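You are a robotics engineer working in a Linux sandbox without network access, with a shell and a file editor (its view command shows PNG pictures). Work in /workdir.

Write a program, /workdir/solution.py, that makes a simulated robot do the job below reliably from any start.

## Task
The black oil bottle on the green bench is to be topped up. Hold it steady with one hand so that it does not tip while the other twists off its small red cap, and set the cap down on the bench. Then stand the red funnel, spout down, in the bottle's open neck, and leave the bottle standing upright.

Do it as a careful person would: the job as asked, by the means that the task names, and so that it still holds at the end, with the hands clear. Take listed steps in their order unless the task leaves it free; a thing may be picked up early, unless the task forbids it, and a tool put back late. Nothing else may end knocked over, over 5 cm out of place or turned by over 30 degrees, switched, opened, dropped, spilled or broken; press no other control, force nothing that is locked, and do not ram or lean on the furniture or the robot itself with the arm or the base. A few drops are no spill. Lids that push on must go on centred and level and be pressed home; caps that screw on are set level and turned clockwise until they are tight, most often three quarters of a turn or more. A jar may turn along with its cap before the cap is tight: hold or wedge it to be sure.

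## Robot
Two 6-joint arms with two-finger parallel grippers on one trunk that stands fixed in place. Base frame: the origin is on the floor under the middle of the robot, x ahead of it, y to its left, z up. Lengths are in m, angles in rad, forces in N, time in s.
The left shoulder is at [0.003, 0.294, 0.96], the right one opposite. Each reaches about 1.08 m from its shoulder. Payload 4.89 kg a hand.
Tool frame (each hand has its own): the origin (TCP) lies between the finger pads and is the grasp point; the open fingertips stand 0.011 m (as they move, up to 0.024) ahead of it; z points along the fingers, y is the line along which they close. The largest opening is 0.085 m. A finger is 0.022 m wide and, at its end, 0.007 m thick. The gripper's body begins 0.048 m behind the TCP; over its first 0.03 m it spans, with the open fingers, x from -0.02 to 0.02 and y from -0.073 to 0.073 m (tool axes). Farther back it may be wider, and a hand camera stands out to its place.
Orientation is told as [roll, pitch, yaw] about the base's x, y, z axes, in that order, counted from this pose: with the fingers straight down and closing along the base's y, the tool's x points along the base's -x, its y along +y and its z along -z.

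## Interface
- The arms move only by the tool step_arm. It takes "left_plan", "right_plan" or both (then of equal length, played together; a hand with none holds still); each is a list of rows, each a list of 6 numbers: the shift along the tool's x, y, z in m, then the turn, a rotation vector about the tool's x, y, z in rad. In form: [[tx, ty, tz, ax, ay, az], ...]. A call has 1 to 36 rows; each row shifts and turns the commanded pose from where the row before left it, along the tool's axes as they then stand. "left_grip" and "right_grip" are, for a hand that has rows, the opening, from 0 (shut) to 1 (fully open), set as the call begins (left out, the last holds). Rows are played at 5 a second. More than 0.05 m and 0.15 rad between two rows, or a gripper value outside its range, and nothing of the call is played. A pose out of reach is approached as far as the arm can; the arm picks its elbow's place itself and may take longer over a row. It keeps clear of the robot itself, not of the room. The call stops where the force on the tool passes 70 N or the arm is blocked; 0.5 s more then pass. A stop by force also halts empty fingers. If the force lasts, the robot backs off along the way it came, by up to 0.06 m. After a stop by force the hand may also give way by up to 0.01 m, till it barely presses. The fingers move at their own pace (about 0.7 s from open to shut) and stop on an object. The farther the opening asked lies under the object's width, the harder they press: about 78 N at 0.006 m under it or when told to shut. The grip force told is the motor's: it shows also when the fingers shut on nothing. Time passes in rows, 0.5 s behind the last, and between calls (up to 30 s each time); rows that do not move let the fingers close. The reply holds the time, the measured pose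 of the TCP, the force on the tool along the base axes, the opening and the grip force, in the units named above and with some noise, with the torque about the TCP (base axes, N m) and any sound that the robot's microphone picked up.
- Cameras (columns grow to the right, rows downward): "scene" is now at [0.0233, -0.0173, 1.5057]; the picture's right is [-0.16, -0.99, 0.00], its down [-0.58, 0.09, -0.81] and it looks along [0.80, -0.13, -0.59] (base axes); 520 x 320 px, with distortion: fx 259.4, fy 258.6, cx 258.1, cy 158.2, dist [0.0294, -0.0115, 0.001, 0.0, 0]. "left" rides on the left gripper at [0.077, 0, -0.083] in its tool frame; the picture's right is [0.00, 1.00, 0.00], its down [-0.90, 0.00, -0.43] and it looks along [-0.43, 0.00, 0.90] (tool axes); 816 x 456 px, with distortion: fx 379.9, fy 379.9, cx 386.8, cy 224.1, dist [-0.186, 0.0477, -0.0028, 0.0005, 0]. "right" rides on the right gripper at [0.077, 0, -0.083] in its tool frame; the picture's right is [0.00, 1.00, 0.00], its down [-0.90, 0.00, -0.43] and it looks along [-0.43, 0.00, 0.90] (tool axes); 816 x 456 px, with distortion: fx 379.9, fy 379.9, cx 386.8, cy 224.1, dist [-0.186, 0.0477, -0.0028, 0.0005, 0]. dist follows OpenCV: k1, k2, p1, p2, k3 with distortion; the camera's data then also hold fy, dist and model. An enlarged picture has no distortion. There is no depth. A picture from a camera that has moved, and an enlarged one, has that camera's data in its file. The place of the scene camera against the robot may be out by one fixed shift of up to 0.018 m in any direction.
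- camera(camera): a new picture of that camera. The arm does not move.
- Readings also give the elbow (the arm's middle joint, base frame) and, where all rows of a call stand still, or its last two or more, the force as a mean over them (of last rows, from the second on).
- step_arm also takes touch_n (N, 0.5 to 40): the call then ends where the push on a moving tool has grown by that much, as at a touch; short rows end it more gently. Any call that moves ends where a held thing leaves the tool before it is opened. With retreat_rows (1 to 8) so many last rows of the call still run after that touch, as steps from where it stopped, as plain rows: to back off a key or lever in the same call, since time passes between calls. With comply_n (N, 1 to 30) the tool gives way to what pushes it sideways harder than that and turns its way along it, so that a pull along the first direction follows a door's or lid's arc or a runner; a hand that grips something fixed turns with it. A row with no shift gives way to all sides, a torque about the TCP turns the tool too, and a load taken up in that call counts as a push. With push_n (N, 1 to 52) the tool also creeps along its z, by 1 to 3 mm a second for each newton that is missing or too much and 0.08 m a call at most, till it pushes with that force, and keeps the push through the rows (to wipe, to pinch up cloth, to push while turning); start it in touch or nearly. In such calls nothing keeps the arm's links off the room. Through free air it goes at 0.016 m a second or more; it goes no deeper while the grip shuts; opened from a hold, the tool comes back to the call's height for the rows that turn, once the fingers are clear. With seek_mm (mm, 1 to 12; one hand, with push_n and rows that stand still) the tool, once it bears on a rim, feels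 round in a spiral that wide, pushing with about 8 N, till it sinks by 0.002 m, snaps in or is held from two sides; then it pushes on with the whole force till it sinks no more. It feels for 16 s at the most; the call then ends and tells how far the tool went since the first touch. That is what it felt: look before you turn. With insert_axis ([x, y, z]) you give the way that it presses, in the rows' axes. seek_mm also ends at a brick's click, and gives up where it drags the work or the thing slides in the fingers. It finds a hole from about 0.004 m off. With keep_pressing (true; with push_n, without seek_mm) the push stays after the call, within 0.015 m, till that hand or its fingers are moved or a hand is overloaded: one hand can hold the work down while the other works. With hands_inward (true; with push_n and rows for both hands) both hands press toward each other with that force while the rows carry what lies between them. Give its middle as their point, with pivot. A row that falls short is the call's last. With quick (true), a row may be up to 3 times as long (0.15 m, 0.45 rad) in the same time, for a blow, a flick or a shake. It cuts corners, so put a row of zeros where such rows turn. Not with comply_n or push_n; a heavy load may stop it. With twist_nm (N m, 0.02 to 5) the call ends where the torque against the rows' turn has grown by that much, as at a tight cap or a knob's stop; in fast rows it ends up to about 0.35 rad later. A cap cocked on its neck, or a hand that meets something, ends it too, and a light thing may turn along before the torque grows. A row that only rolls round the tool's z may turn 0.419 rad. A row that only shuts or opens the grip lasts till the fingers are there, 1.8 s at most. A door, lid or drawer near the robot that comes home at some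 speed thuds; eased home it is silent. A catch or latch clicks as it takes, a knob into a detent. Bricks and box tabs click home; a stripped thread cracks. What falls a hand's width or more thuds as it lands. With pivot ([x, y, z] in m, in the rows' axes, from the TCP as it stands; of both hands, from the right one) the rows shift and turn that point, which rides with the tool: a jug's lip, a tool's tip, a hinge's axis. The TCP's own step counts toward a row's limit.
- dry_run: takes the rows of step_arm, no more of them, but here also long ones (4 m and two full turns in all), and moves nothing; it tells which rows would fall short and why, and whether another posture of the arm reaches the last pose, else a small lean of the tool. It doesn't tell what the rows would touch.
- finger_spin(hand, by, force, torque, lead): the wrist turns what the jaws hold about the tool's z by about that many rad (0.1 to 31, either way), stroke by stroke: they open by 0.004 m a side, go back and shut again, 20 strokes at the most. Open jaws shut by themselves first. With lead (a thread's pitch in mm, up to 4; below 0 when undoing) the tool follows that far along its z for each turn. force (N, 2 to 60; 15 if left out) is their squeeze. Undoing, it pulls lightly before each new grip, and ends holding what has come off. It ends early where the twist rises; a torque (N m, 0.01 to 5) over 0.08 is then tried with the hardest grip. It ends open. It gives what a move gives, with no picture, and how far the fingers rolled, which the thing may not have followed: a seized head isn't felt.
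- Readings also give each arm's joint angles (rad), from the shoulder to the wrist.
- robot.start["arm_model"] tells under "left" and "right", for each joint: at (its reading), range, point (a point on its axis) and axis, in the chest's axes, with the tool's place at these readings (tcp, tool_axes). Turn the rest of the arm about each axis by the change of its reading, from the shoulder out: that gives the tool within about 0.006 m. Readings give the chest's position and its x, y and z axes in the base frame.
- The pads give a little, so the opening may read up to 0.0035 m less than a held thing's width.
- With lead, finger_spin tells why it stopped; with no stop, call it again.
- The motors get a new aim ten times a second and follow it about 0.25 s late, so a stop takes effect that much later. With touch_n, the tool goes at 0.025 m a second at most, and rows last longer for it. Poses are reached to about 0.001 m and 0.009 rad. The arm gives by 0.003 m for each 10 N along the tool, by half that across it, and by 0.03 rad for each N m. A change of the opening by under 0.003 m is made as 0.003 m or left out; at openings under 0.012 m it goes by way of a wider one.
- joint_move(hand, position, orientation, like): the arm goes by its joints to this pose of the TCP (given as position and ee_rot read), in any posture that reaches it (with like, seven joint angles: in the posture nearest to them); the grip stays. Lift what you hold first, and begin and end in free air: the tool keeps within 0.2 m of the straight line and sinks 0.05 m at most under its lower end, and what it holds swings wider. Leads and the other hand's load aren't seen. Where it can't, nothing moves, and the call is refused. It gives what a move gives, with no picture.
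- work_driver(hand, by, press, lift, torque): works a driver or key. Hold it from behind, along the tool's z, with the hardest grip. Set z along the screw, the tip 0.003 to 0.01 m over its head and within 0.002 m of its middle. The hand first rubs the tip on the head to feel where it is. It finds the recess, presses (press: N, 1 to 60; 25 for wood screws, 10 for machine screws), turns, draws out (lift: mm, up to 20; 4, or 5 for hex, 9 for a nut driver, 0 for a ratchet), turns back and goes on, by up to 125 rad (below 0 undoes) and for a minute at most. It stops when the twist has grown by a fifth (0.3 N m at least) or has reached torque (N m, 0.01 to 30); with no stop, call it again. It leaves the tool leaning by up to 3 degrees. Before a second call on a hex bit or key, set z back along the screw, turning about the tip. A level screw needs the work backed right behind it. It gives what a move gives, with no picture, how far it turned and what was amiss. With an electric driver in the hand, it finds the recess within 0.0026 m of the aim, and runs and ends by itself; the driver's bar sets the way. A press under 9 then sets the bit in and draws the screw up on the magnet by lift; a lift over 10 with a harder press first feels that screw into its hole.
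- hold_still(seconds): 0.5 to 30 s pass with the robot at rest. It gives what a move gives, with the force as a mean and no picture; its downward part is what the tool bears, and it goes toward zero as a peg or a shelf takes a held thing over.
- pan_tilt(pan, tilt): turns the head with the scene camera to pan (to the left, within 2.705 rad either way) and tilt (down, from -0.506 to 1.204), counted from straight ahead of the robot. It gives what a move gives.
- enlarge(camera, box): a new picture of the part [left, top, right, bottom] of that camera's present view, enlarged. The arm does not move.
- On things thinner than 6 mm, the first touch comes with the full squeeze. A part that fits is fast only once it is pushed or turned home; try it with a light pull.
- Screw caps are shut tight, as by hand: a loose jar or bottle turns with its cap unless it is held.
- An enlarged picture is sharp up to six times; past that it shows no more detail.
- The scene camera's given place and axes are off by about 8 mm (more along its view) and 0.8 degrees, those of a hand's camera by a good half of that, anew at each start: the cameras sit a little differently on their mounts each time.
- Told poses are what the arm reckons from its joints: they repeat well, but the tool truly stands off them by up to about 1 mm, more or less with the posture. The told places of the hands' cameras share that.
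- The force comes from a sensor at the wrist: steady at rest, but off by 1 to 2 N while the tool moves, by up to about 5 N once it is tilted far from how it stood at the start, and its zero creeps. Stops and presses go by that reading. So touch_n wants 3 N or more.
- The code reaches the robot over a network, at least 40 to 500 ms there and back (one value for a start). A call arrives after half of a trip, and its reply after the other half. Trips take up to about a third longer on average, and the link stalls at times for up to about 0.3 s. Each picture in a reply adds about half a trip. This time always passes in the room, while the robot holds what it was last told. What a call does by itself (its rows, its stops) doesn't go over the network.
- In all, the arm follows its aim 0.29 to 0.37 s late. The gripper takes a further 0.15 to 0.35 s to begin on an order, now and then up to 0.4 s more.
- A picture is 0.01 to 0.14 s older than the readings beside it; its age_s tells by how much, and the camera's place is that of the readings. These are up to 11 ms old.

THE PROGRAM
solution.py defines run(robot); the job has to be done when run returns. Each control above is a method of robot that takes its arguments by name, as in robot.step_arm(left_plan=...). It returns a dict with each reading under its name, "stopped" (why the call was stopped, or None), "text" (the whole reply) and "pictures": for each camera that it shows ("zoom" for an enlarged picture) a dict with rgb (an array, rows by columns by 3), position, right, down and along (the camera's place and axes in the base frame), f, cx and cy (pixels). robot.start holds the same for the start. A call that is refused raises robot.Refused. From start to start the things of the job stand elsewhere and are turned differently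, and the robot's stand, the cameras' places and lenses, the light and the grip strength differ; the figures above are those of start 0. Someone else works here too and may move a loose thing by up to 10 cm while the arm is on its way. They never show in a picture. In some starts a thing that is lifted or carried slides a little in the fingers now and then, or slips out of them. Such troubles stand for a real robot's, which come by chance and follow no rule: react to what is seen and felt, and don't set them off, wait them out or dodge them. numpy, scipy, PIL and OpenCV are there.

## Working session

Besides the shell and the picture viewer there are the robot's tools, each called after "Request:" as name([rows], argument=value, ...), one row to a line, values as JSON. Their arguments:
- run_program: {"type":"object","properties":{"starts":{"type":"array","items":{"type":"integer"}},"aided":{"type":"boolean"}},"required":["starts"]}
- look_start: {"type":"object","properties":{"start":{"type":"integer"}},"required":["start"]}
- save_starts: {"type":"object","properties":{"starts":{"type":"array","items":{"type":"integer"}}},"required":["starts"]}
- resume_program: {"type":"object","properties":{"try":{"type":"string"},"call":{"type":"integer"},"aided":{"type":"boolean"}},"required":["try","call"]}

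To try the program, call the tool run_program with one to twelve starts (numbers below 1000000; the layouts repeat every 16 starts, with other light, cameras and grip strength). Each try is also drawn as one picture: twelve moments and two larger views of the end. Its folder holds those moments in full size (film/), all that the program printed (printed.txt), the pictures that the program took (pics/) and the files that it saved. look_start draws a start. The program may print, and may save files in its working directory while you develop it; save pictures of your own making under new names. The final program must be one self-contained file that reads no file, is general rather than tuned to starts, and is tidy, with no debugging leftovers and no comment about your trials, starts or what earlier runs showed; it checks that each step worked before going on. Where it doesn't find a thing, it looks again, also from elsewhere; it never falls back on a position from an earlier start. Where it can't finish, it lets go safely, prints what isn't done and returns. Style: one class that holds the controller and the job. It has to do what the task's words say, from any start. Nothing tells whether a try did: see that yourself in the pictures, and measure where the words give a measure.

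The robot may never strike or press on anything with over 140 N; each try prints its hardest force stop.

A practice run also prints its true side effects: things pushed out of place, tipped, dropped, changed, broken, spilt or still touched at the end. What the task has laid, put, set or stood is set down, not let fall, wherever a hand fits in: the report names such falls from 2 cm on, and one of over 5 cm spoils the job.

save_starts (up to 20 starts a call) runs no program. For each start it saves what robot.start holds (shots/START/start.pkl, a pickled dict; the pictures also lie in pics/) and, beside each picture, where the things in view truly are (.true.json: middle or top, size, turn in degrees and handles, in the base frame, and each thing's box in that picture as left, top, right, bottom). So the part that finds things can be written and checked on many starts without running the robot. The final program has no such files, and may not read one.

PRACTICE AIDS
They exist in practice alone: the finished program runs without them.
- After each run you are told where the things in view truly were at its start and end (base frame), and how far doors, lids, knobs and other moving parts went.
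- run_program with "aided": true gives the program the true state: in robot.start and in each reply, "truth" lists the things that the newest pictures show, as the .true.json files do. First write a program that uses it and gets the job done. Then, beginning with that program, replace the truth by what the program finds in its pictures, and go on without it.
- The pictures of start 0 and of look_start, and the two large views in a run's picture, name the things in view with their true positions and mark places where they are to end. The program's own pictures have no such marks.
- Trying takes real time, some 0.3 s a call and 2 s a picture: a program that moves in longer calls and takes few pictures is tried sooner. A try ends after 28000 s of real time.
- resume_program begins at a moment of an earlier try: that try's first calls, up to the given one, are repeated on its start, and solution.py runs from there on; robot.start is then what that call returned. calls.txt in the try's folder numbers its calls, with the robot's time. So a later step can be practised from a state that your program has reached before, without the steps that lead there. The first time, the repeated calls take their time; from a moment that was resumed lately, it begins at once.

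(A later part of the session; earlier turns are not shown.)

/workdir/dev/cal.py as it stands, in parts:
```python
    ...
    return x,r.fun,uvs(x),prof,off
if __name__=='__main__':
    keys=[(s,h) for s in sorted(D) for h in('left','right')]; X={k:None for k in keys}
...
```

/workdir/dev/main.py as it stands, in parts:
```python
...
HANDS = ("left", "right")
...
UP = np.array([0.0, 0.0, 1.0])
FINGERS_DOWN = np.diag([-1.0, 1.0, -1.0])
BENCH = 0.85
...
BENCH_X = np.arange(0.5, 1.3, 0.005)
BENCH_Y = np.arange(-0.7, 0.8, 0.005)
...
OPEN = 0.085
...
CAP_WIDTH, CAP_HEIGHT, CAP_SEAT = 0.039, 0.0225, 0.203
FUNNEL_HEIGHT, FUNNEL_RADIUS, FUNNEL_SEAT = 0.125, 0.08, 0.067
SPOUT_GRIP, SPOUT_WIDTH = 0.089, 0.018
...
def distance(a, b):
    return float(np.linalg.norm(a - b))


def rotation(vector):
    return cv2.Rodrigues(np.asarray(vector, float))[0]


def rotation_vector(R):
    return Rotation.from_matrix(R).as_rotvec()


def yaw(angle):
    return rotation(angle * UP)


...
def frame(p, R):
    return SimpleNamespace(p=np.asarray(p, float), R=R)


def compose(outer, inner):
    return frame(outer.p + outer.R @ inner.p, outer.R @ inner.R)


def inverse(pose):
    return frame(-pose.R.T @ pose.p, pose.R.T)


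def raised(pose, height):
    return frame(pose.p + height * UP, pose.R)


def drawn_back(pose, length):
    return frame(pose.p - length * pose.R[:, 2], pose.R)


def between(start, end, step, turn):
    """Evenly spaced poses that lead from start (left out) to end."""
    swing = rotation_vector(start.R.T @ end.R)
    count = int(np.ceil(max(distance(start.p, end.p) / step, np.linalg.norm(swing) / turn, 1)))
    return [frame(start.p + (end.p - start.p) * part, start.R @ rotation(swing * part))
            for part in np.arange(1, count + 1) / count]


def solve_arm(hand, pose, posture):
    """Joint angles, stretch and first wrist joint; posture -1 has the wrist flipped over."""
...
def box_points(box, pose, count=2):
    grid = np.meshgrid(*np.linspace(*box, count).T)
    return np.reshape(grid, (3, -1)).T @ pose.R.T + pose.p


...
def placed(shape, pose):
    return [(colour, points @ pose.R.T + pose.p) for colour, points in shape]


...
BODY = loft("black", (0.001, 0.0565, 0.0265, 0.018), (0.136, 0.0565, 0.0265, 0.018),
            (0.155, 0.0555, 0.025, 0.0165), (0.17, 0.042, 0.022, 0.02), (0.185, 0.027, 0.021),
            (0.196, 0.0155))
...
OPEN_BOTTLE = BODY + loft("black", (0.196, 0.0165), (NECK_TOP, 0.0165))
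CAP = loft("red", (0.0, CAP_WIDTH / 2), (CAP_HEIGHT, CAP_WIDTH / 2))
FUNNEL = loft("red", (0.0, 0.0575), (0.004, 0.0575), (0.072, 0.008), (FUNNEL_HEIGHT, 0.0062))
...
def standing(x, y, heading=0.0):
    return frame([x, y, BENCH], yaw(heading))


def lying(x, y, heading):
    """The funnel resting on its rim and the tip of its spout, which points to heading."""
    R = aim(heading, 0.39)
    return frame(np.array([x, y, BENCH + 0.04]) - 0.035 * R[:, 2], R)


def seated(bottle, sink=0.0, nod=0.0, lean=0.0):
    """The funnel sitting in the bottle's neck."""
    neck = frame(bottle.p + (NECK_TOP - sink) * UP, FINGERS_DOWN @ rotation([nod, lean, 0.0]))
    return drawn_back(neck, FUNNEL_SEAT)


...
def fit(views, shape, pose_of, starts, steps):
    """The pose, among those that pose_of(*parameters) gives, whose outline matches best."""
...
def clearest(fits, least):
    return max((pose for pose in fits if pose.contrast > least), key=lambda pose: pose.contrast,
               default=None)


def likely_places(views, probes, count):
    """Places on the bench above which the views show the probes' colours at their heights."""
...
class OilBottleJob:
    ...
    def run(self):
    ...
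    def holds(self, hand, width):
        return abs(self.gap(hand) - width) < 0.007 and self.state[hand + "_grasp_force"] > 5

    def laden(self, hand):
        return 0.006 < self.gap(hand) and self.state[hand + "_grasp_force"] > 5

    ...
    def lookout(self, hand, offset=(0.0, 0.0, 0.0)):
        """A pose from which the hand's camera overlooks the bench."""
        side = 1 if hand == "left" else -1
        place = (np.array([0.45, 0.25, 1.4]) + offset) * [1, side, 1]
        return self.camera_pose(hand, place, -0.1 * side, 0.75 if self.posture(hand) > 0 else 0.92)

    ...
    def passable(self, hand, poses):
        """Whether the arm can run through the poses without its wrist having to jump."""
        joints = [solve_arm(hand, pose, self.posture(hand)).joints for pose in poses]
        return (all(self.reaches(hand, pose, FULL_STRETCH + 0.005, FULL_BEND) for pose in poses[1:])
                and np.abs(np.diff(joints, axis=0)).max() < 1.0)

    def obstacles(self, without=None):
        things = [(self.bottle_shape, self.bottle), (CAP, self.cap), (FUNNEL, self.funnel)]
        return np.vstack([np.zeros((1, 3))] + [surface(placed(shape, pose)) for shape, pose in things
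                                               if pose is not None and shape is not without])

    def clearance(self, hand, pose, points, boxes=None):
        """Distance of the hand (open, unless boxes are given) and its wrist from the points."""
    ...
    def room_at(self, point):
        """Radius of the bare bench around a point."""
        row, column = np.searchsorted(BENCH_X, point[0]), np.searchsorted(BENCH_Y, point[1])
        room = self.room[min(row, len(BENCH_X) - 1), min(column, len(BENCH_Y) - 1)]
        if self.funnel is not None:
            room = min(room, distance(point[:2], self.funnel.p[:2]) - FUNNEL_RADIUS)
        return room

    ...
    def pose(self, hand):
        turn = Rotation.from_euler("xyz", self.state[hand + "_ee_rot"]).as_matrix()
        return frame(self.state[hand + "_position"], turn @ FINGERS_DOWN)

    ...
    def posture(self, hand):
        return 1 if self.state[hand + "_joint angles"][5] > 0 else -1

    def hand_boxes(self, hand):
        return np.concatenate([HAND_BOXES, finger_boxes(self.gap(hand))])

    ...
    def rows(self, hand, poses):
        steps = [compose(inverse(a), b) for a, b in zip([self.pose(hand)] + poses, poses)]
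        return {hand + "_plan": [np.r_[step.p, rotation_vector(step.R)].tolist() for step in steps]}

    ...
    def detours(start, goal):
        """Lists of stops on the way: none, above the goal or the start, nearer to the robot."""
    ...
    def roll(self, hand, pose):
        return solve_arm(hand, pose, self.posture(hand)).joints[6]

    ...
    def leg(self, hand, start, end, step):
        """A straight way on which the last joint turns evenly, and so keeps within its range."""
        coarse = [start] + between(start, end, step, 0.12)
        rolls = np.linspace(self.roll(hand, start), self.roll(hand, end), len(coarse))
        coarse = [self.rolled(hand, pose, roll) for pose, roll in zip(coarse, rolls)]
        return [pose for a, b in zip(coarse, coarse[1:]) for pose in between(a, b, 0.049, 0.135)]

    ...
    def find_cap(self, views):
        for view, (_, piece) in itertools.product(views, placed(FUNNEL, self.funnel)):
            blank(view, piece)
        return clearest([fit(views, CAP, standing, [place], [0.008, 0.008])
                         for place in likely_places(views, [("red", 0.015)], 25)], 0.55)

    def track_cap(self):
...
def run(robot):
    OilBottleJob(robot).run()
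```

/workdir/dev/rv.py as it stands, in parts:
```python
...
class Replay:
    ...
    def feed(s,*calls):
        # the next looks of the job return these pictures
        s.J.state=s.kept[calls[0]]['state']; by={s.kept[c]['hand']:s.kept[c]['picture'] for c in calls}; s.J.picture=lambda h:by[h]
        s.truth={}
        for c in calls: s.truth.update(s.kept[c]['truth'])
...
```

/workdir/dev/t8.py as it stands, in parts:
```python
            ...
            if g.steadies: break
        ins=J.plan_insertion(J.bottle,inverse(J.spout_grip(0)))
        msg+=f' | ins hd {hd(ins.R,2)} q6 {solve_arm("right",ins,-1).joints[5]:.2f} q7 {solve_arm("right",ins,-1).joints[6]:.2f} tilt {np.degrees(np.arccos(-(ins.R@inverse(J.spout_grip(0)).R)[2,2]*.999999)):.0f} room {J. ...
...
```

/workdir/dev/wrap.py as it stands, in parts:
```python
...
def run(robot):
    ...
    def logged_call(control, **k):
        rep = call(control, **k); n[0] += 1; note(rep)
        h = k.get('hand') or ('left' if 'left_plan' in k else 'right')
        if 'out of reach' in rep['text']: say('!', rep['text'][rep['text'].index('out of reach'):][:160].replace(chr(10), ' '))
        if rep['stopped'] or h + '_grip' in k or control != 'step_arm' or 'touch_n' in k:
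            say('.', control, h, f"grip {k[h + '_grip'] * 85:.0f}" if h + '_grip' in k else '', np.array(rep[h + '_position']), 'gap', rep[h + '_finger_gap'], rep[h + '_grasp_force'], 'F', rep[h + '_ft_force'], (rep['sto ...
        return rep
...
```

View /tmp/a.png

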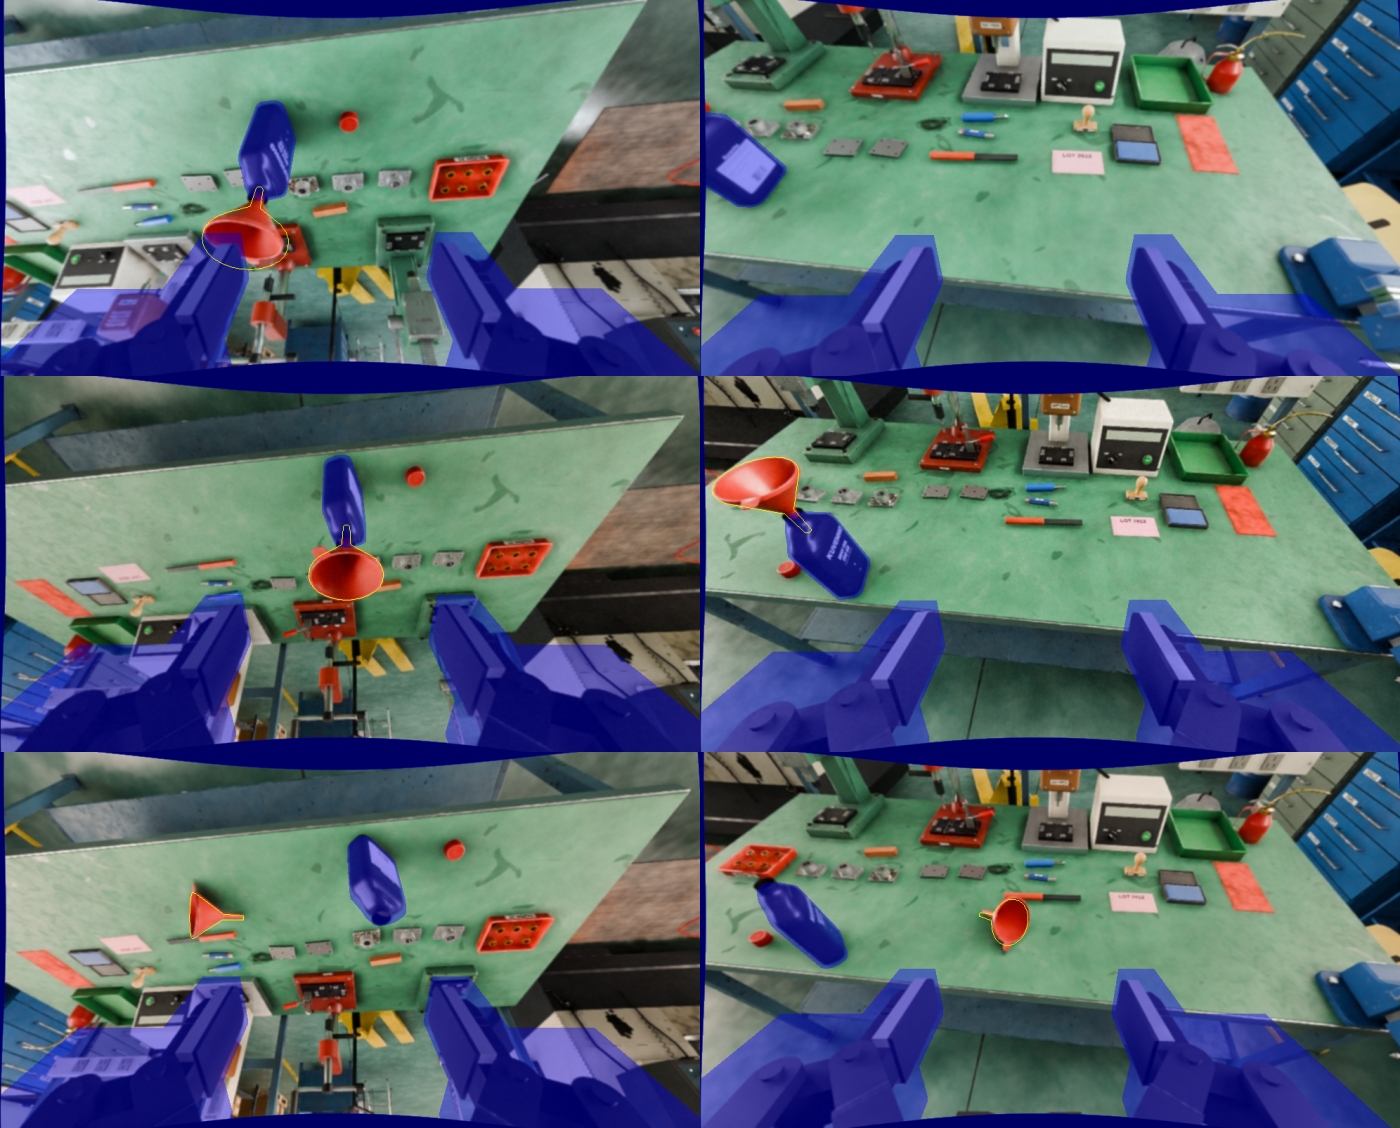

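```bash
cd /workdir && python3 - <<'E'
s=open('dev/main.py').read()
a='''        return clearest([fit(views, CAP, standing, [place], [0.008, 0.008])
                         for place in likely_places(views, [("red", 0.015)], 25)], 0.55)
'''
b='''        fits = [fit(views, CAP, standing, [place], [0.008, 0.008])
                for place in likely_places(views, [("red", 0.015)], 25) if self.room_at(place) > 0]
        return max((cap for cap in fits if cap.contrast > 0.5), default=None,
                   key=lambda cap: cap.contrast - 0.5 * distance(cap.p, self.bottle.p))
'''
assert a in s; s=s.replace(a,b)
s=s.replace("            room = min(room, distance(point[:2], self.funnel.p[:2]) - FUNNEL_RADIUS)","            room = min(room, distance(self.funnel.p[:2], point[:2]) - FUNNEL_RADIUS)")
s=s.replace("    return float(np.linalg.norm(a - b))","    return float(np.linalg.norm(np.subtract(a, b)))")
open('dev/main.py','w').write(s)
E
sed -i 's/J.spout_grip(0)/J.spout_grip()/g' dev/t8.py; python3 dev/t8.py | cut -c1-170; cat dev/main.py dev/wrap.py > solution.py; python3 -c "import solution"; python3 -m pyflakes dev/main.py
```

```text
 0 [0.87 0.11] 39 | right hd 39 dip -0 w 0.056 -> [0.81 0.15] turn 0 | ins hd 80 q6 -0.44 q7 -2.93 tilt 0 room 0.017 | fun hd 0 0.2
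 1 [0.76 0.17] 27 | right hd 27 dip -0 w 0.056 | ins hd 80 q6 -0.48 q7 -2.95 tilt 0 room 0.022 | fun hd 7 0.1
 2 [0.84 0.13] -4 | left hd -4 dip 40 w 0.056 -> [0.8  0.13] turn 13 | right hd 9 dip -0 w 0.056 | ins hd 69 q6 -0.65 q7 -3.01 tilt 0 room 0.027 | fun hd 0 0.2
 3 [0.95 0.07] 40 | left hd -80 dip 29 w 0.039 -> [0.81 0.19] turn 25 | right hd 65 dip -0 w 0.056 | ins hd 6 q6 -2.15 q7 3.02 tilt 3 room 0.026 | fun hd 15 0.6
 4 [0.8  0.34] -86 | left hd -86 dip 40 w 0.056 -> [0.78 0.28] turn -25 | right hd 69 dip -0 w 0.056 | ins hd 69 q6 -0.84 q7 -2.99 tilt 3 room 0.017 | fun hd 15 0.4
 6 [0.77 0.23] 15 | right hd 15 dip -0 w 0.056 | ins hd 74 q6 -0.67 q7 -3.02 tilt 0 room 0.026 | fun hd 7 0.1
 8 [0.82 0.  ] 63 | right hd 63 dip -0 w 0.056 -> [0.82 0.22] turn 0 | ins hd 11 q6 -2.05 q7 3.03 tilt 3 room 0.022 | fun hd 0 0.4
 9 [0.84 0.12] 41 | right hd 41 dip -0 w 0.056 -> [0.82 0.22] turn 13 | ins hd 11 q6 -2.05 q7 3.03 tilt 3 room 0.018 | fun hd 0 0.6
10 [0.79 0.07] 109 | left hd -71 dip 40 w 0.056 -> [0.79 0.11] turn -38 | right hd 71 dip -0 w 0.056 | ins hd 6 q6 -2.09 q7 3.02 tilt 3 room 0.030 | fun hd 15 0.2
11 [0.81 0.08] 5 | right hd 5 dip -0 w 0.056 -> [0.79 0.12] turn 0 | ins hd 69 q6 -0.64 q7 -3.01 tilt 0 room 0.030 | fun hd 0 0.2
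12 [0.87 0.07] 168 | left hd -12 dip 40 w 0.056 -> [0.79 0.11] turn 25 | right hd 13 dip -0 w 0.056 | ins hd 74 q6 -0.50 q7 -2.96 tilt 0 room 0.028 | fun hd 15 0.2
13 [0.83 0.05] 63 | right hd 63 dip -0 w 0.056 -> [0.79 0.11] turn 0 | ins hd 6 q6 -2.09 q7 3.02 tilt 3 room 0.024 | fun hd 7 0.2
14 [0.79 0.32] 83 | left hd -97 dip 40 w 0.056 -> [0.81 0.24] turn -13 | right hd 70 dip -0 w 0.056 | ins hd 69 q6 -0.78 q7 -2.98 tilt 3 room 0.016 | fun hd 15 0.3
15 [0.76 0.3 ] 57 | right hd 57 dip -0 w 0.056 | ins hd 63 q6 -1.00 q7 -3.02 tilt 3 room 0.015 | fun hd 0 0.1
 0 [0.86 0.11] 37 | right hd 37 dip -0 w 0.056 -> [0.8  0.15] turn 0 | ins hd 80 q6 -0.44 q7 -2.93 tilt 0 room 0.018 | fun hd 0 0.2
 1 [0.77 0.17] 27 | right hd 27 dip -0 w 0.056 | ins hd 80 q6 -0.48 q7 -2.95 tilt 0 room 0.022 | fun hd 7 0.1
 5 [0.85 0.3 ] -43 | left hd -43 dip 40 w 0.056 -> [0.81 0.26] turn 63 | right hd 20 dip -0 w 0.056 | ins hd 69 q6 -0.80 q7 -2.98 tilt 3 room 0.020 | fun hd 15 0.4
 7 [0.88 0.37] 20 | left hd 20 dip 40 w 0.056 -> [0.8  0.27] turn 13 | right hd 33 dip -0 w 0.056 | ins hd 63 q6 -0.94 q7 -3.01 tilt 3 room 0.014 | fun hd 7 0.6
python3.13: No module named pyflakes
```

Request:
run_program(starts=[0,2,3,7,8,9], aided=true)

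```text
start 0: the program ran to its end; ended at 184 s after 89 calls; force stops 0; side effects: none; picture: runs/022_start0/film.png
truly, at the start (base frame, m): way oil bottle middle [0.859, 0.113, 0.961], turned -140.0 degrees; funnel middle [0.856, -0.252, 0.912], turned 109.0 degrees
truly, at the end (base frame, m): way oil bottle middle [0.799, 0.133, 0.961], turned -140.0 degrees; funnel middle [0.808, 0.13, 1.077], turned -21.0 degrees; drilled adapter plate middle [0.991, 0.08, 0.855], turned -87.0 degrees; burred adapter plate middle [1.001, -0.04, 0.855], turned -94.0 degrees; lid middle [0.801, 0.314, 0.861], turned -161.0 degrees; flat file middle [1.004, -0.27, 0.86], turned -86.0 degrees; milled pump housing middle [1.05, 0.23, 0.865], turned -87.0 degrees
Not done: stand the funnel in the neck (the right hand has no clear way).

start 2: the program ran to its end; ended at 204 s after 113 calls; force stops 0; side effects: none; picture: runs/022_start2/film.png
truly, at the start (base frame, m): way oil bottle middle [0.835, 0.134, 0.961], turned 179.0 degrees; funnel middle [0.769, -0.233, 0.912], turned 58.0 degrees
truly, at the end (base frame, m): way oil bottle middle [0.794, 0.132, 0.961], turned -171.0 degrees; funnel middle [0.804, 0.133, 1.077], turned 9.0 degrees
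Done: the cap is on the bench and the funnel stands in the upright bottle.

start 3: the program ran to its end; ended at 171 s after 112 calls; force stops 0; side effects: none; picture: runs/022_start3/film.png
truly, at the start (base frame, m): way oil bottle middle [0.95, 0.07, 0.961], turned -135.0 degrees; funnel middle [0.842, -0.092, 0.912], turned 171.0 degrees
truly, at the end (base frame, m): way oil bottle middle [0.827, 0.22, 0.961], turned -121.0 degrees; funnel middle [0.819, 0.215, 1.078], turned -154.0 degrees
truly, parts that move: tapping fixture clamp arm turns from 0 (shut) to 85 (open) degrees: 85 at the start, 85 to 85 on the way, 85 at the end; tapping fixture toggle clamp turns from 0 (shut) to 85 (open) degrees: 85 at the start, 85 to 85 on the way, 85 at the end; tapping slide slides from 0 (shut) to 63 (open) mm: 0 at the start, 0 to 0 on the way, 0 at the end
Done: the cap is on the bench and the funnel stands in the upright bottle.

start 7: the program ran to its end; ended at 198 s after 113 calls; force stops 0; side effects: none; picture: runs/022_start7/film.png
truly, at the start (base frame, m): way oil bottle middle [0.879, 0.368, 0.961], turned 21.0 degrees; funnel middle [0.824, -0.22, 0.912], turned 157.0 degrees
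truly, at the end (base frame, m): way oil bottle middle [0.781, 0.267, 0.961], turned 19.0 degrees; funnel middle [0.784, 0.258, 1.077], turned -73.0 degrees
Done: the cap is on the bench and the funnel stands in the upright bottle.

start 8: the program ran to its end; ended at 155 s after 95 calls; force stops 0; side effects: none; picture: runs/022_start8/film.png
truly, at the start (base frame, m): way oil bottle middle [0.823, 0.001, 0.961], turned 66.0 degrees; funnel middle [0.883, -0.296, 0.912], turned -167.0 degrees
truly, at the end (base frame, m): way oil bottle middle [0.823, 0.202, 0.961], turned 78.0 degrees; funnel middle [0.814, 0.203, 1.077], turned 164.0 degrees
Done: the cap is on the bench and the funnel stands in the upright bottle.

start 9: the program ran to its end; ended at 162 s after 96 calls; force stops 0; side effects: none; picture: runs/022_start9/film.png
truly, at the start (base frame, m): way oil bottle middle [0.843, 0.122, 0.961], turned 42.0 degrees; funnel middle [0.899, -0.243, 0.912], turned 127.0 degrees
truly, at the end (base frame, m): way oil bottle middle [0.824, 0.201, 0.961], turned 41.0 degrees; funnel middle [0.829, 0.192, 1.078], turned -57.0 degrees
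Done: the cap is on the bench and the funnel stands in the upright bottle.
```

```bash
cd /workdir; for s in 0; do echo "== $s"; sed -n '/set_cap_down$/,$p' runs/022_start$s/log.txt | grep -v "grip [2-7][0-9] " | cut -c1-210; done; for s in 2 3 7 8 9; do echo "== $s"; grep -E "track_insertion|track_cap|RAISED|!|refuses|turn_over ->|SHORT" runs/022_start$s/log.txt | cut -c1-170; done
```

```text
== 0
 40   92.8  set_cap_down
 40   92.8   put_down left
 40   92.8    plan_put_down -> [0.799 0.314 0.872] hd 172 dip 90
 42   97.5    travel -> True left [0.799 0.314 0.917] hd 172 dip 90 q [-0.04  0.68  0.    1.23  1.91  1.57  2.38]
 43  101.3     . step_arm left  [0.8   0.313 0.874] gap 0.0392 77.3 F [0.4, 0.3, 1.3] stopped in row 14 (left hand): the force on the tool changed by as much as was asked way[0.799,0.133,0.962]t0 lid[0.8,0.313,
 43  101.3    follow -> SHORT left by [ 0.3 -0.2 21. ] rot 0.00
 45  105.1    . step_arm left grip 85 [0.8   0.313 0.874] gap 0.0853 0.1 F [0.1, 0.2, 0.4]  way[0.799,0.133,0.962]t0 lid[0.801,0.314,0.861]t0 fun[0.856,-0.252,0.912]t0
 46  107.5   put_down -> True
 47  109.3   . step_arm right grip 85 [0.781 0.118 0.95 ] gap 0.0853 0.0 F [0.9, -3.7, 0.0]  way[0.799,0.133,0.961]t0 lid[0.801,0.314,0.861]t0 fun[0.856,-0.252,0.912]t0
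 49  111.6   track_cap -> [0.801 0.314 0.85 ] 0.94 way[0.799,0.133,0.961]t0 lid[0.801,0.314,0.861]t0 fun[0.856,-0.252,0.912]t0
 49  111.6  seat_funnel
 49  111.6   survey
 51  116.4    travel -> True right [ 0.488 -0.246  1.294] hd 6 dip 27 q [ 0.09 -0.24  0.    1.5  -0.78 -1.56 -0.  ]
 53  122.7    travel -> True left [0.552 0.24  1.351] hd -6 dip 68 q [ 0.09 -0.08  0.    1.24  1.53  1.57 -0.01]
 55  122.7    find_bottle -> [0.8   0.135 0.85 ] c=0.66/0.67 err [1.4 2.1] yaw 0.9
 55  122.7    find_funnel -> [ 0.86  -0.255  0.85 ] c=0.87/0.91 err radial -5.1 axial -0.5 tilt 0/0
 55  122.7   set_posture right -1
 55  122.7   plan_funnel_grip -> right [-0.008  0.     0.09 ] hd 0 dip 6
 55  122.7   watch_neck [0.799 0.127 1.087] hd 80 dip -6
 57  127.8    travel -> True left [0.642 0.132 1.295] hd -10 dip 60 q [0.27 0.11 0.   1.28 1.9  1.62 0.09]
 58  127.8   watch_neck -> ..
 58  127.8   close_in right [-0.008  0.     0.09 ] hd 0 dip 6 .. [ 0.86  -0.255  0.85 ] hd 0 dip -90
 60  133.1    travel -> True right [ 0.723 -0.255  0.953] hd 0 dip 6 q [ 0.08  0.39  0.    1.96  0.68 -1.65  0.01]
 61  133.1    track_funnel -> [ 0.861 -0.26   0.85 ] c=0.87/0.94 err radial -0.5 axial -0.5 tilt 0/0
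 63  135.6    track_funnel -> [ 0.861 -0.26   0.85 ] c=0.86/0.94 err radial -0.5 axial -0.5 tilt 0/0
 65  138.4    track_funnel -> [ 0.862 -0.261  0.85 ] c=0.87/0.97 err radial 0.8 axial -0.5 tilt 0/0
 66  140.6   close_in -> True
 68  144.9    . step_arm right grip 0 [ 0.854 -0.26   0.94 ] gap 0.0181 77.6 F [0.3, -2.2, 0.3]  way[0.799,0.133,0.961]t0 lid[0.801,0.314,0.861]t0 fun[0.856,-0.252,0.913]t0
 68  144.9   grasp -> True
 68  144.9   turn_over [0.799 0.127 1.087] hd 80 dip -6
 68  144.9    plan_put_down -> [ 0.854 -0.26   0.94 ] hd -0 dip 6
 71  153.1    travel -> True right [ 0.854 -0.26   1.02 ] hd -0 dip 6 q [ 0.05  0.55  0.    1.5   0.38 -1.62 -2.48]
 71  153.1   turn_over -> True
 71  153.1   insert_funnel [0.799 0.127 1.087] hd 80 dip -6 ..
 73  157.5    travel -> True right [0.786 0.049 1.119] hd 80 dip -6 q [ 0.14  0.77  0.    1.    0.51 -0.33 -2.84]
 74  157.5     track_bottle -> [0.8   0.135 0.85 ] c=0.64/0.66 err [0.8 1.8] yaw -1.9
 74  157.5    track_insertion -> True tip [36.377 -0.     3.545] [0.788 0.055 1.209] c=0.00/0.00 err radial 1.8 axial 0.4 tilt 179/179
 76  160.7    travel -> True right [0.799 0.128 1.128] hd 80 dip -5 q [ 0.24  0.92  0.    0.68  0.24 -0.42 -2.95]
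 77  160.7     track_bottle -> [0.8   0.135 0.85 ] c=0.61/0.64 err [0.8 1.9] yaw -1.9
 77  160.7    track_insertion -> True tip [35.463  0.     2.956] [0.799 0.136 1.218] c=0.00/0.00 err radial 0.9 axial 1.2 tilt 179/179
 79  165.9     . step_arm right  [0.799 0.128 1.087] gap 0.0181 77.6 F [1.7, -4.6, 0.2]  way[0.799,0.133,0.961]t0 lid[0.801,0.314,0.861]t0 fun[0.809,0.128,1.113]t180
 80  165.9     track_bottle -> [0.8   0.135 0.85 ] c=0.62/0.67 err [1.3 1.9] yaw -2.7
 80  165.9    track_insertion -> True tip [37.103  0.     4.079] [0.8   0.135 1.176] c=0.00/0.00 err radial 1.3 axial 0.4 tilt 179/180
 80  165.9    spout_is_in_neck -> True
 88  181.3    . step_arm right grip 85 [0.799 0.128 1.087] gap 0.0853 0.1 F [1.8, -5.0, 0.6]  way[0.799,0.133,0.961]t0 lid[0.801,0.314,0.861]t0 fun[0.808,0.13,1.077]t177
 88  181.3   insert_funnel -> True
 89  183.7   survey
 89  183.7     travel RAISED RuntimeError('the right hand has no clear way') right [ 0.488 -0.246  1.294] hd 6 dip 27
 89  183.7    survey RAISED RuntimeError('the right hand has no clear way')
 89  183.7   seat_funnel RAISED RuntimeError('the right hand has no clear way')
 89  183.7  let_go
 89  183.7  END way[0.799,0.133,0.961]t0 lid[0.801,0.314,0.861]t0 fun[0.808,0.13,1.077]t177
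== 2
 27   37.5    follow -> SHORT left by [-0.1 -0.5  3.7] rot 0.01
 60  110.4    follow -> SHORT left by [-0.3  0.  20.6] rot 0.00
 66  119.9   track_cap -> [0.818 0.291 0.85 ] 0.93 way[0.794,0.132,0.961]t0 lid[0.817,0.291,0.861]t0 fun[0.769,-0.233,0.912]t0
 88  155.6   turn_over -> True
 91  159.3    track_insertion -> True tip [35.53  -0.     4.866] [0.765 0.058 1.209] c=0.00/0.00 err radial -1.2 axial 0.9 tilt 180/180
 94  161.7    track_insertion -> True tip [36.282 -0.     4.387] [0.795 0.133 1.217] c=0.00/0.00 err radial -0.6 axial -0.3 tilt 180/180
 97  166.1    track_insertion -> True tip [34.937 -0.     9.973] [0.794 0.133 1.179] c=0.00/0.00 err radial -1.3 axial 1.7 tilt 177/180
== 3
 27   34.4    follow -> SHORT left by [ 0.  -1.1  9.6] rot 0.01
 60   98.0    follow -> SHORT left by [-0.7 -1.1 20.2] rot 0.00
 66  106.4   track_cap -> [0.849 0.401 0.85 ] 0.94 way[0.827,0.22,0.961]t0 lid[0.847,0.401,0.861]t0 fun[0.842,-0.092,0.912]t0
 88  138.6   turn_over -> True
 91  142.7    track_insertion -> True tip [36.865 -0.     1.151] [0.747 0.212 1.208] c=0.00/0.00 err radial -0.1 axial -2.1 tilt 177/177
 94  144.4    track_insertion -> True tip [37.641 -0.     2.909] [0.827 0.228 1.215] c=0.00/0.00 err radial 0.8 axial -2.5 tilt 176/177
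 97  148.4    track_insertion -> True tip [36.667 -0.     2.029] [0.824 0.234 1.176] c=0.00/0.00 err radial 0.8 axial -1.9 tilt 173/173
== 7
 27   39.6    follow -> SHORT left by [0.  0.1 4.2] rot 0.01
 60  111.7    follow -> SHORT left by [-0.7  0.4 20.6] rot 0.00
 66  121.5   track_cap -> [0.801 0.427 0.85 ] 0.94 way[0.781,0.267,0.961]t0 lid[0.799,0.429,0.861]t0 fun[0.824,-0.22,0.912]t0
 88  157.0   turn_over -> True
 91  161.2    track_insertion -> True tip [39.322 -0.     3.712] [0.759 0.192 1.206] c=0.00/0.00 err radial 0.8 axial -3.4 tilt 180/180
 94  163.6    track_insertion -> True tip [38.332  0.     3.398] [0.78  0.268 1.214] c=0.00/0.00 err radial 0.4 axial -3.3 tilt 180/180
 97  168.1    track_insertion -> True tip [40.235  0.     4.56 ] [0.779 0.27  1.173] c=0.00/0.00 err radial 1.5 axial -3.9 tilt 180/180
== 8
 27   34.4    follow -> SHORT right by [0.8 0.  4.1] rot 0.00
 43   81.2    follow -> SHORT left by [-0.4 -1.  20.7] rot 0.00
 49   89.4   track_cap -> [0.867 0.378 0.85 ] 0.94 way[0.823,0.202,0.961]t0 lid[0.866,0.379,0.861]t0 fun[0.883,-0.296,0.912]t0
 71  121.6   turn_over -> True
 74  127.0    track_insertion -> True tip [35.247  0.     2.722] [0.74  0.199 1.21 ] c=0.00/0.00 err radial -1.3 axial -2.6 tilt 177/177
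 77  128.6    track_insertion -> True tip [34.909  0.     3.264] [0.824 0.211 1.217] c=0.00/0.00 err radial -0.6 axial -2.5 tilt 176/177
 80  132.4    track_insertion -> True tip [34.951 -0.     3.689] [0.822 0.21  1.178] c=0.00/0.00 err radial -0.1 axial -3.0 tilt 176/177
== 9
 27   35.6    follow -> SHORT right by [-0.2  0.1  4.2] rot 0.00
 43   83.2    follow -> SHORT left by [-0.6 -0.3 20.4] rot 0.00
 49   91.8   track_cap -> [0.848 0.383 0.85 ] 0.92 way[0.824,0.201,0.961]t0 lid[0.846,0.384,0.861]t0 fun[0.899,-0.243,0.912]t0
 71  124.6   turn_over -> True
 74  128.4    track_insertion -> True tip [36.632  0.    -0.088] [0.802 0.121 1.208] c=0.00/0.00 err radial -1.2 axial -0.9 tilt 179/180
 77  130.6    track_insertion -> True tip [36.216  0.     0.392] [0.824 0.201 1.217] c=0.00/0.00 err radial -0.9 axial -0.1 tilt 180/179
 80  134.6    track_insertion -> True tip [37.959  0.     0.171] [0.823 0.201 1.175] c=0.00/0.00 err radial -1.1 axial -1.6 tilt 180/179
```

```bash
cd /workdir && python3 - <<'E'
s=open('dev/main.py').read()
a='''        coarse = [start] + between(start, end, step, 0.12)
        rolls'''
b='''        swing = Rotation.align_vectors([end.R[:, 2]], [start.R[:, 2]])[0].as_matrix()
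        count = max(distance(start.p, end.p) / step, np.linalg.norm(rotation_vector(swing)) / 0.1,
                    abs(self.roll(hand, end) - self.roll(hand, start)) / 0.11, 1)
        coarse = [frame(start.p + part * (end.p - start.p),
                        rotation(part * rotation_vector(swing)) @ start.R)
                  for part in np.linspace(0, 1, int(np.ceil(count)) + 1)]
        rolls'''
assert a in s; s=s.replace(a,b)
open('dev/main.py','w').write(s)
E
cat > /tmp/a.py <<'E'
import sys; sys.path.insert(0,'dev')
from rv import *
R=Replay('022_start0'); J=R.J; R.feed(80); J.state=dict(J.state)
p=J.pose('right'); J.state['right_position']=p.p-.11*p.R[:,2]*[1,1,0]; J.state['right_finger_gap']=.085
J.bottle=standing(.799,.133,np.radians(40)); J.bottle_shape=OPEN_BOTTLE; J.funnel=seated(J.bottle)
start=J.pose('right'); goal=J.lookout('right'); boxes=J.hand_boxes('right')
obs=np.vstack([J.obstacles()]+[box_points(b,J.pose('left'),4) for b in J.hand_boxes('left')])
print(np.array(solve_arm('right',start,-1).joints),J.clearance('right',start,obs,boxes),J.clearance('right',goal,obs,boxes))
for via in list(J.detours(start,goal))[:12]:
    st=[start,*via,goal]; path=[q for a,b in zip(st,st[1:]) for q in J.leg('right',a,b,.045)]
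    js=np.array([solve_arm('right',q,-1).joints for q in [start]+path])
    print(len(via),len(path),J.passable('right',[start]+path),round(min(J.clearance('right',q,obs,boxes) for q in path),3),js[:,4:].min(0),js[:,4:].max(0),np.abs(np.diff(js,axis=0)).max().round(2))
E
python3 /tmp/a.py
```

```text
[ 0.1    0.742  0.     1.133  0.674 -0.288 -2.79 ] 0.0630560194970214 0.2657063727796945
0 37 True 0.064 [-0.787 -1.556 -2.79 ] [ 0.674 -0.288 -0.008] 0.11
1 38 True 0.064 [-0.787 -1.556 -2.79 ] [ 0.674 -0.288 -0.008] 0.11
1 42 True 0.052 [-0.787 -1.556 -2.79 ] [ 0.674 -0.288 -0.008] 0.14
2 43 True 0.052 [-0.787 -1.556 -2.79 ] [ 0.674 -0.288 -0.008] 0.14
1 39 True 0.064 [-0.992 -1.556 -2.79 ] [ 0.674 -0.288 -0.008] 0.15
1 44 False 0.052 [-0.787 -1.556 -2.79 ] [ 0.674 -0.288 -0.008] 0.47
2 46 False 0.052 [-0.992 -1.556 -2.79 ] [ 0.674 -0.288 -0.008] 0.47
1 41 False 0.063 [-1.229 -1.556 -2.79 ] [ 0.674 -0.288 -0.008] 0.2
1 46 False 0.052 [-0.801 -1.556 -2.79 ] [ 0.674 -0.288 -0.008] 0.47
2 50 False 0.052 [-1.229 -1.556 -2.79 ] [ 0.674 -0.288 -0.008] 0.47
1 43 False 0.062 [-1.276 -1.556 -2.79 ] [ 4.92  -0.288 -0.008] 6.18
1 48 False 0.052 [-1.092 -1.556 -2.79 ] [ 0.674 -0.288 -0.008] 0.41
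```

```bash
cd /workdir && cat > dev/fake.py <<'E'
# kinematic fuzzing of the planners: perfect perception, scripted moves and drops
import sys,time,collections,io,contextlib,traceback; sys.path.insert(0,'dev')
from main import *
np.set_printoptions(precision=3,suppress=True,linewidth=170)
class World:
    class Refused(Exception): pass
    def __init__(s,seed,events):
        s.r=r=np.random.default_rng(seed); s.E=r.choice([.65,.7,.75]); s.events=events
        s.bottle=standing(s.E+r.uniform(.06,.2),r.uniform(0,.37),r.uniform(-3.14,3.14))
        while True:
            s.funnel=standing(s.E+r.uniform(.08,.215),r.uniform(-.3,-.04))
            if distance(s.funnel.p,s.bottle.p)>.19: break
        s.cap=None; s.P={'left':frame([.364,.136,1.264],FINGERS_DOWN),'right':frame([.369,-.123,1.322],FINGERS_DOWN)}
        s.post={'left':1,'right':1}; s.g={'left':OPEN,'right':OPEN}; s.held={'left':None,'right':None}; s.t=0; s.near=1; s.log=[]
        s.mover=r.choice(['bottle','funnel','open']) if 'move' in events else None; s.drop='drop' in events; s.capdrop='cap' in events
        s.start=s.reply(); s.start['pictures']={'left':None,'right':None}
    def reply(s,stopped=None):
        d={'stopped':stopped,'text':'','t':s.t}
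        for h in HANDS:
            with warnings.catch_warnings():
                warnings.simplefilter('ignore'); d[h+'_ee_rot']=Rotation.from_matrix(s.P[h].R@FINGERS_DOWN).as_euler('xyz')
            d[h+'_position']=s.P[h].p.copy(); d[h+'_finger_gap']=s.g[h]; d[h+'_grasp_force']=60 if s.held[h] else 0; d[h+'_joint angles']=solve_arm(h,s.P[h],s.post[h]).joints
        return d
    def free(s,p,others):
        return s.E+.06<p[0]<s.E+.22 and all(o is None or distance(p[:2],o.p[:2])>d for o,d in others)
    def shove(s,name):
        th=getattr(s,name); other=s.funnel if name=='bottle' else s.bottle
        for _ in range(50):
            a=s.r.uniform(0,6.28); p=th.p+s.r.uniform(.04,.1)*np.array([np.cos(a),np.sin(a),0])
            if s.free(p,[(other,.16),(s.cap,.09)]): setattr(s,name,frame(p,th.R)); s.log.append(f'{name} moved to {p[:2]}'); return
    def step_arm(s,**k):
        h='left' if 'left_plan' in k else 'right'; rows=np.array(k[h+'_plan']); assert 1<=len(rows)<=36,len(rows)
        assert np.linalg.norm(rows[:,:3],axis=1).max()<=.05 and np.linalg.norm(rows[:,3:],axis=1).max()<=.15,(np.linalg.norm(rows[:,:3],axis=1).max(),np.linalg.norm(rows[:,3:],axis=1).max())
        s.t+=len(rows)*.2+1
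        if h+'_grip' in k: s.grip(h,k[h+'_grip']*OPEN)
        for row in rows:
            P=compose(s.P[h],frame(row[:3],rotation(row[3:]))); a=solve_arm(h,P,s.post[h]); q=a.joints
            if a.stretch>.816 or not -1.152<q[4]<4.765 or abs(q[6])>3.054 or abs(q[5])>2.65 or abs(q[6]-solve_arm(h,s.P[h],s.post[h]).joints[6])>2:
                s.log.append(f'short {h} {P.p} {np.array(q)} {a.stretch:.3f}'); return s.reply()
            if s.held[h]:
                name,rel=s.held[h]; new=compose(P,rel)
                if name!='oncap':
                    low=min(p[:,2].min() for _,p in placed({'bottle':BODY,'cap':CAP,'funnel':FUNNEL}[name],new))
                    if 'touch_n' in k and low<BENCH+(.0009 if name=='bottle' else 0) and row[:3]@s.P[h].R[2]<0: return s.reply('touch')
                    setattr(s,name,new)
                if name=='funnel' and s.drop and P.p[2]>.97 and s.r.random()<.04 or name=='cap' and s.capdrop and s.r.random()<.1:
                    s.held[h]=None; s.g[h]=0; s.drop=s.capdrop=False
                    for _ in range(500):
                        p=P.p+[*s.r.normal(0,.07,2),0]
                        if s.free(p,[(s.bottle,.16 if name=='funnel' else .07),(s.cap if name=='funnel' else s.funnel,.1)]): break
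                    setattr(s,name,lying(p[0],p[1],s.r.uniform(0,6.28)) if name=='funnel' else standing(*p[:2])); s.log.append(f'{name} dropped at {p[:2]} {getattr(s,name).R[:,2]}'); return s.reply('left the tool')
            s.P[h]=P
            if s.mover in('bottle','funnel') and distance(P.p,getattr(s,s.mover).p+.1*UP)<.2: s.shove(s.mover); s.mover=None
            if s.mover=='open' and s.held['right'] and s.held['right'][0]=='funnel' and distance(P.p,s.bottle.p+.22*UP)<.2: s.shove('bottle'); s.mover=None
        return s.reply()
    def grip(s,h,g):
        P=s.P[h]; opts=[('funnel',.018,distance(P.p,drawn_back(s.funnel,-SPOUT_GRIP).p)<.02),('bottle',.055,distance(P.p,s.bottle.p+.11*UP)<.05),
            ('bottle',.039,s.cap is None and distance(P.p,s.bottle.p+.217*UP)<.012 and P.R[2,2]>-.9),('cap',.039,s.cap is not None and distance(P.p,s.cap.p+.022*UP)<.02)]
        if s.held[h] and g>s.g[h]:
            name=s.held[h][0]; s.held[h]=None
            if name=='funnel' and s.funnel.R[2,2]<-.9:
                off=distance(drawn_back(s.funnel,-.125).p[:2],s.bottle.p[:2]); assert off<.009,off; s.funnel=seated(s.bottle)
        elif not s.held[h]:
            for name,w,near in opts:
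                if near and g<w<=s.g[h]: s.held[h]=(name,compose(inverse(P),getattr(s,name))); s.g[h]=w; return
        if not s.held[h]: s.g[h]=g
    def finger_spin(s,hand,**k):
        s.P[hand]=raised(s.P[hand],.008); s.cap=raised(standing(*s.bottle.p[:2]),CAP_SEAT+.008); s.held[hand]=('cap',compose(inverse(s.P[hand]),s.cap)); s.g[hand]=.039; s.t+=25
        P=s.P[hand]; q=solve_arm(hand,P,1).joints[6]; s.P[hand]=frame(P.p,P.R@yaw(q-s.r.uniform(-2.9,2.9))); s.held[hand]=('cap',compose(inverse(s.P[hand]),s.cap))
        return s.reply('off')
    def joint_move(s,hand,position,orientation,like):
        s.P[hand]=frame(position,Rotation.from_euler('xyz',orientation).as_matrix()@FINGERS_DOWN); s.post[hand]=1 if like[5]>0 else -1; return s.reply()
    def dry_run(s,**k): return {'text':''}
def cp(p): return frame(p.p.copy(),p.R.copy())
class Job(OilBottleJob):
    def picture(s,h): return None
    def calibrate(s,*a): pass
    def view(s,h): return SimpleNamespace(colours={'red':np.zeros((9,9))})
    def fit_bottle(s,*a): s.bottle=cp(s.robot.bottle); return s.bottle
    def find_bottle(s,v): return s.fit_bottle()
    def find_funnel(s,v): return cp(s.robot.funnel)
    def find_cap(s,v): return cp(s.robot.cap)
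    def track_cap(s): s.cap=cp(s.robot.cap); return s.cap
    def track_funnel(s): s.funnel=cp(s.robot.funnel); return s.funnel
    def centre_on_cap(s): s.measured_foot=s.bottle.p; return s.robot.cap is None
    def track_insertion(s,b):
        if not s.laden('right'): return False
        s.load['right'].pose=s.robot.held['right'][1]; s.fit_bottle(); return True
    def map_bench(s,v):
        x,y=np.meshgrid(BENCH_X,BENCH_Y,indexing='ij'); E=s.robot.E; bare=(x>E)&(x<E+.26)&(y>-.55)&(y<.72)
        if s.robot.cap is not None: bare&=np.hypot(x-s.robot.cap.p[0],y-s.robot.cap.p[1])>.025
        s.room=cv2.distanceTransform(bare.astype(np.uint8),cv2.DIST_L2,5)*.005
def one(seed,events):
    w=World(seed,events); d=f'E {w.E} b {w.bottle.p[:2]} {np.degrees(np.arctan2(w.bottle.R[1,0],w.bottle.R[0,0])):.0f} f {w.funnel.p[:2]}'
    out=io.StringIO(); J=Job(w)
    with contextlib.redirect_stdout(out):
        try: J.run()
        except Exception: print('CRASH',traceback.format_exc()[-600:])
    return out.getvalue().strip(),d,w,J
if __name__=='__main__':
    a,b=int(sys.argv[1]),int(sys.argv[2]); ev=sys.argv[3:]; C=collections.Counter(); T=[]
    for seed in range(a,b):
        o,d,w,J=one(seed,ev); C[o[:110]]+=1; T.append(w.t)
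        if not o.startswith('Done') or any('short' in l for l in w.log): print(seed,d,'|',o[-150:],'|',w.log[-3:],'b',w.bottle.p[:2],flush=True)
    print(C,np.percentile(T,[50,90,100]))
E
time python3 dev/fake.py 0 60 | cut -c1-330
```

```text
4 E 0.75 b [0.882 0.361] -151 f [ 0.912 -0.202] | Done: the cap is on the bench and the funnel stands in the upright bottle. | ['short left [0.855 0.336 1.028] [-0.261  1.222  0.     0.     0.631  0.888 -2.387] 0.817'] b [0.822 0.241]
5 E 0.75 b [0.923 0.191] -77 f [ 0.837 -0.2  ] | Not done: hold the bottle, twist the cap off, set the cap down, stand the funnel in the neck (the left hand has no clear way). | ['short left [0.853 0.276 1.005] [-0.182  1.251  0.     0.     0.65   0.897 -2.403] 0.820', 'short left [0.853 0.276 1.005] [-0.182  1.251  0.     0.   
7 E 0.75 b [0.936 0.287] -99 f [ 0.871 -0.073] | t done: hold the bottle, twist the cap off, set the cap down, stand the funnel in the neck (the bottle can't be brought to where both hands reach it). | [] b [0.936 0.287]
8 E 0.75 b [0.948 0.118] 104 f [ 0.947 -0.198] | Done: the cap is on the bench and the funnel stands in the upright bottle. | ['short left [0.864 0.317 1.042] [-0.196  1.182  0.     0.     0.753  1.038 -2.304] 0.826'] b [0.828 0.238]
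10 E 0.75 b [0.839 0.307] -126 f [ 0.899 -0.265] | t done: hold the bottle, twist the cap off, set the cap down, stand the funnel in the neck (the bottle can't be brought to where both hands reach it). | [] b [0.839 0.307]
16 E 0.7 b [0.82  0.035] -55 f [ 0.864 -0.294] | Done: the cap is on the bench and the funnel stands in the upright bottle. | ['short left [0.833 0.196 1.041] [-0.086  1.208  0.     0.     0.639  0.871 -2.353] 0.820'] b [0.78  0.095]
18 E 0.75 b [0.91  0.104] -150 f [ 0.961 -0.153] | t done: hold the bottle, twist the cap off, set the cap down, stand the funnel in the neck (the bottle can't be brought to where both hands reach it). | [] b [0.91  0.104]
20 E 0.75 b [0.875 0.045] 8 f [ 0.885 -0.281] | t done: hold the bottle, twist the cap off, set the cap down, stand the funnel in the neck (the bottle can't be brought to where both hands reach it). | [] b [0.875 0.045]
22 E 0.75 b [0.838 0.033] 55 f [ 0.912 -0.287] | t done: hold the bottle, twist the cap off, set the cap down, stand the funnel in the neck (the bottle can't be brought to where both hands reach it). | [] b [0.838 0.033]
27 E 0.65 b [0.754 0.045] -63 f [ 0.731 -0.248] | Done: the cap is on the bench and the funnel stands in the upright bottle. | ['short left [0.805 0.114 1.017] [ 0.027  1.237  0.     0.     0.64   0.893 -2.397] 0.822'] b [0.754 0.045]
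29 E 0.75 b [0.881 0.192] -84 f [ 0.847 -0.295] | Done: the cap is on the bench and the funnel stands in the upright bottle. | ['short left [0.859 0.32  1.04 ] [-0.241  1.211  0.     0.     0.63   0.879 -2.37 ] 0.824'] b [0.821 0.212]
32 E 0.75 b [0.89 0.14] -64 f [ 0.961 -0.125] | Not done: hold the bottle, twist the cap off, set the cap down, stand the funnel in the neck (the left hand has no clear way). | ['short left [0.861 0.309 1.026] [-0.186  1.199  0.     0.     0.774  1.035 -2.296] 0.817', 'short left [0.861 0.309 1.026] [-0.186  1.199  0.     0.    
33 E 0.75 b [0.89  0.336] -88 f [ 0.909 -0.207] | Done: the cap is on the bench and the funnel stands in the upright bottle. | ['short left [0.864 0.316 1.041] [-0.194  1.184  0.     0.     0.759  1.035 -2.296] 0.825'] b [0.83  0.236]
39 E 0.75 b [0.886 0.05 ] -70 f [ 0.85 -0.24] | Done: the cap is on the bench and the funnel stands in the upright bottle. | ['short left [0.86  0.319 1.041] [-0.245  1.169  0.     0.083  0.696  0.861 -2.331] 0.816'] b [0.826 0.21 ]
44 E 0.75 b [0.846 0.15 ] 169 f [ 0.852 -0.077] | Done: the cap is on the bench and the funnel stands in the upright bottle. | ['short left [0.858 0.31  1.016] [-0.225  1.238  0.     0.     0.641  0.893 -2.397] 0.822'] b [0.826 0.23 ]
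50 E 0.75 b [0.927 0.203] 170 f [ 0.862 -0.132] | Done: the cap is on the bench and the funnel stands in the upright bottle. | ['short left [0.862 0.317 1.028] [-0.235  1.225  0.     0.     0.64   0.884 -2.378] 0.824'] b [0.827 0.223]
52 E 0.75 b [0.89  0.192] -178 f [ 0.904 -0.048] | Done: the cap is on the bench and the funnel stands in the upright bottle. | ['short left [0.861 0.313 1.016] [-0.23   1.239  0.     0.     0.651  0.886 -2.383] 0.821'] b [0.83  0.232]
59 E 0.75 b [0.926 0.043] -44 f [ 0.855 -0.258] | Done: the cap is on the bench and the funnel stands in the upright bottle. | ['short left [0.859 0.332 1.04 ] [-0.261  1.165  0.     0.091  0.694  0.866 -2.342] 0.816'] b [0.826 0.223]
Counter({'Done: the cap is on the bench and the funnel stands in the upright bottle.': 53, "Not done: hold the bottle, twist the cap off, set the cap down, stand the funnel in the neck (the bottle can't": 5, 'Not done: hold the bottle, twist the cap off, set the cap down, stand the funnel in the neck (the left hand ha': 2}) [155
real	1m36.736s
user	1m36.836s
sys	0m0.067s
```

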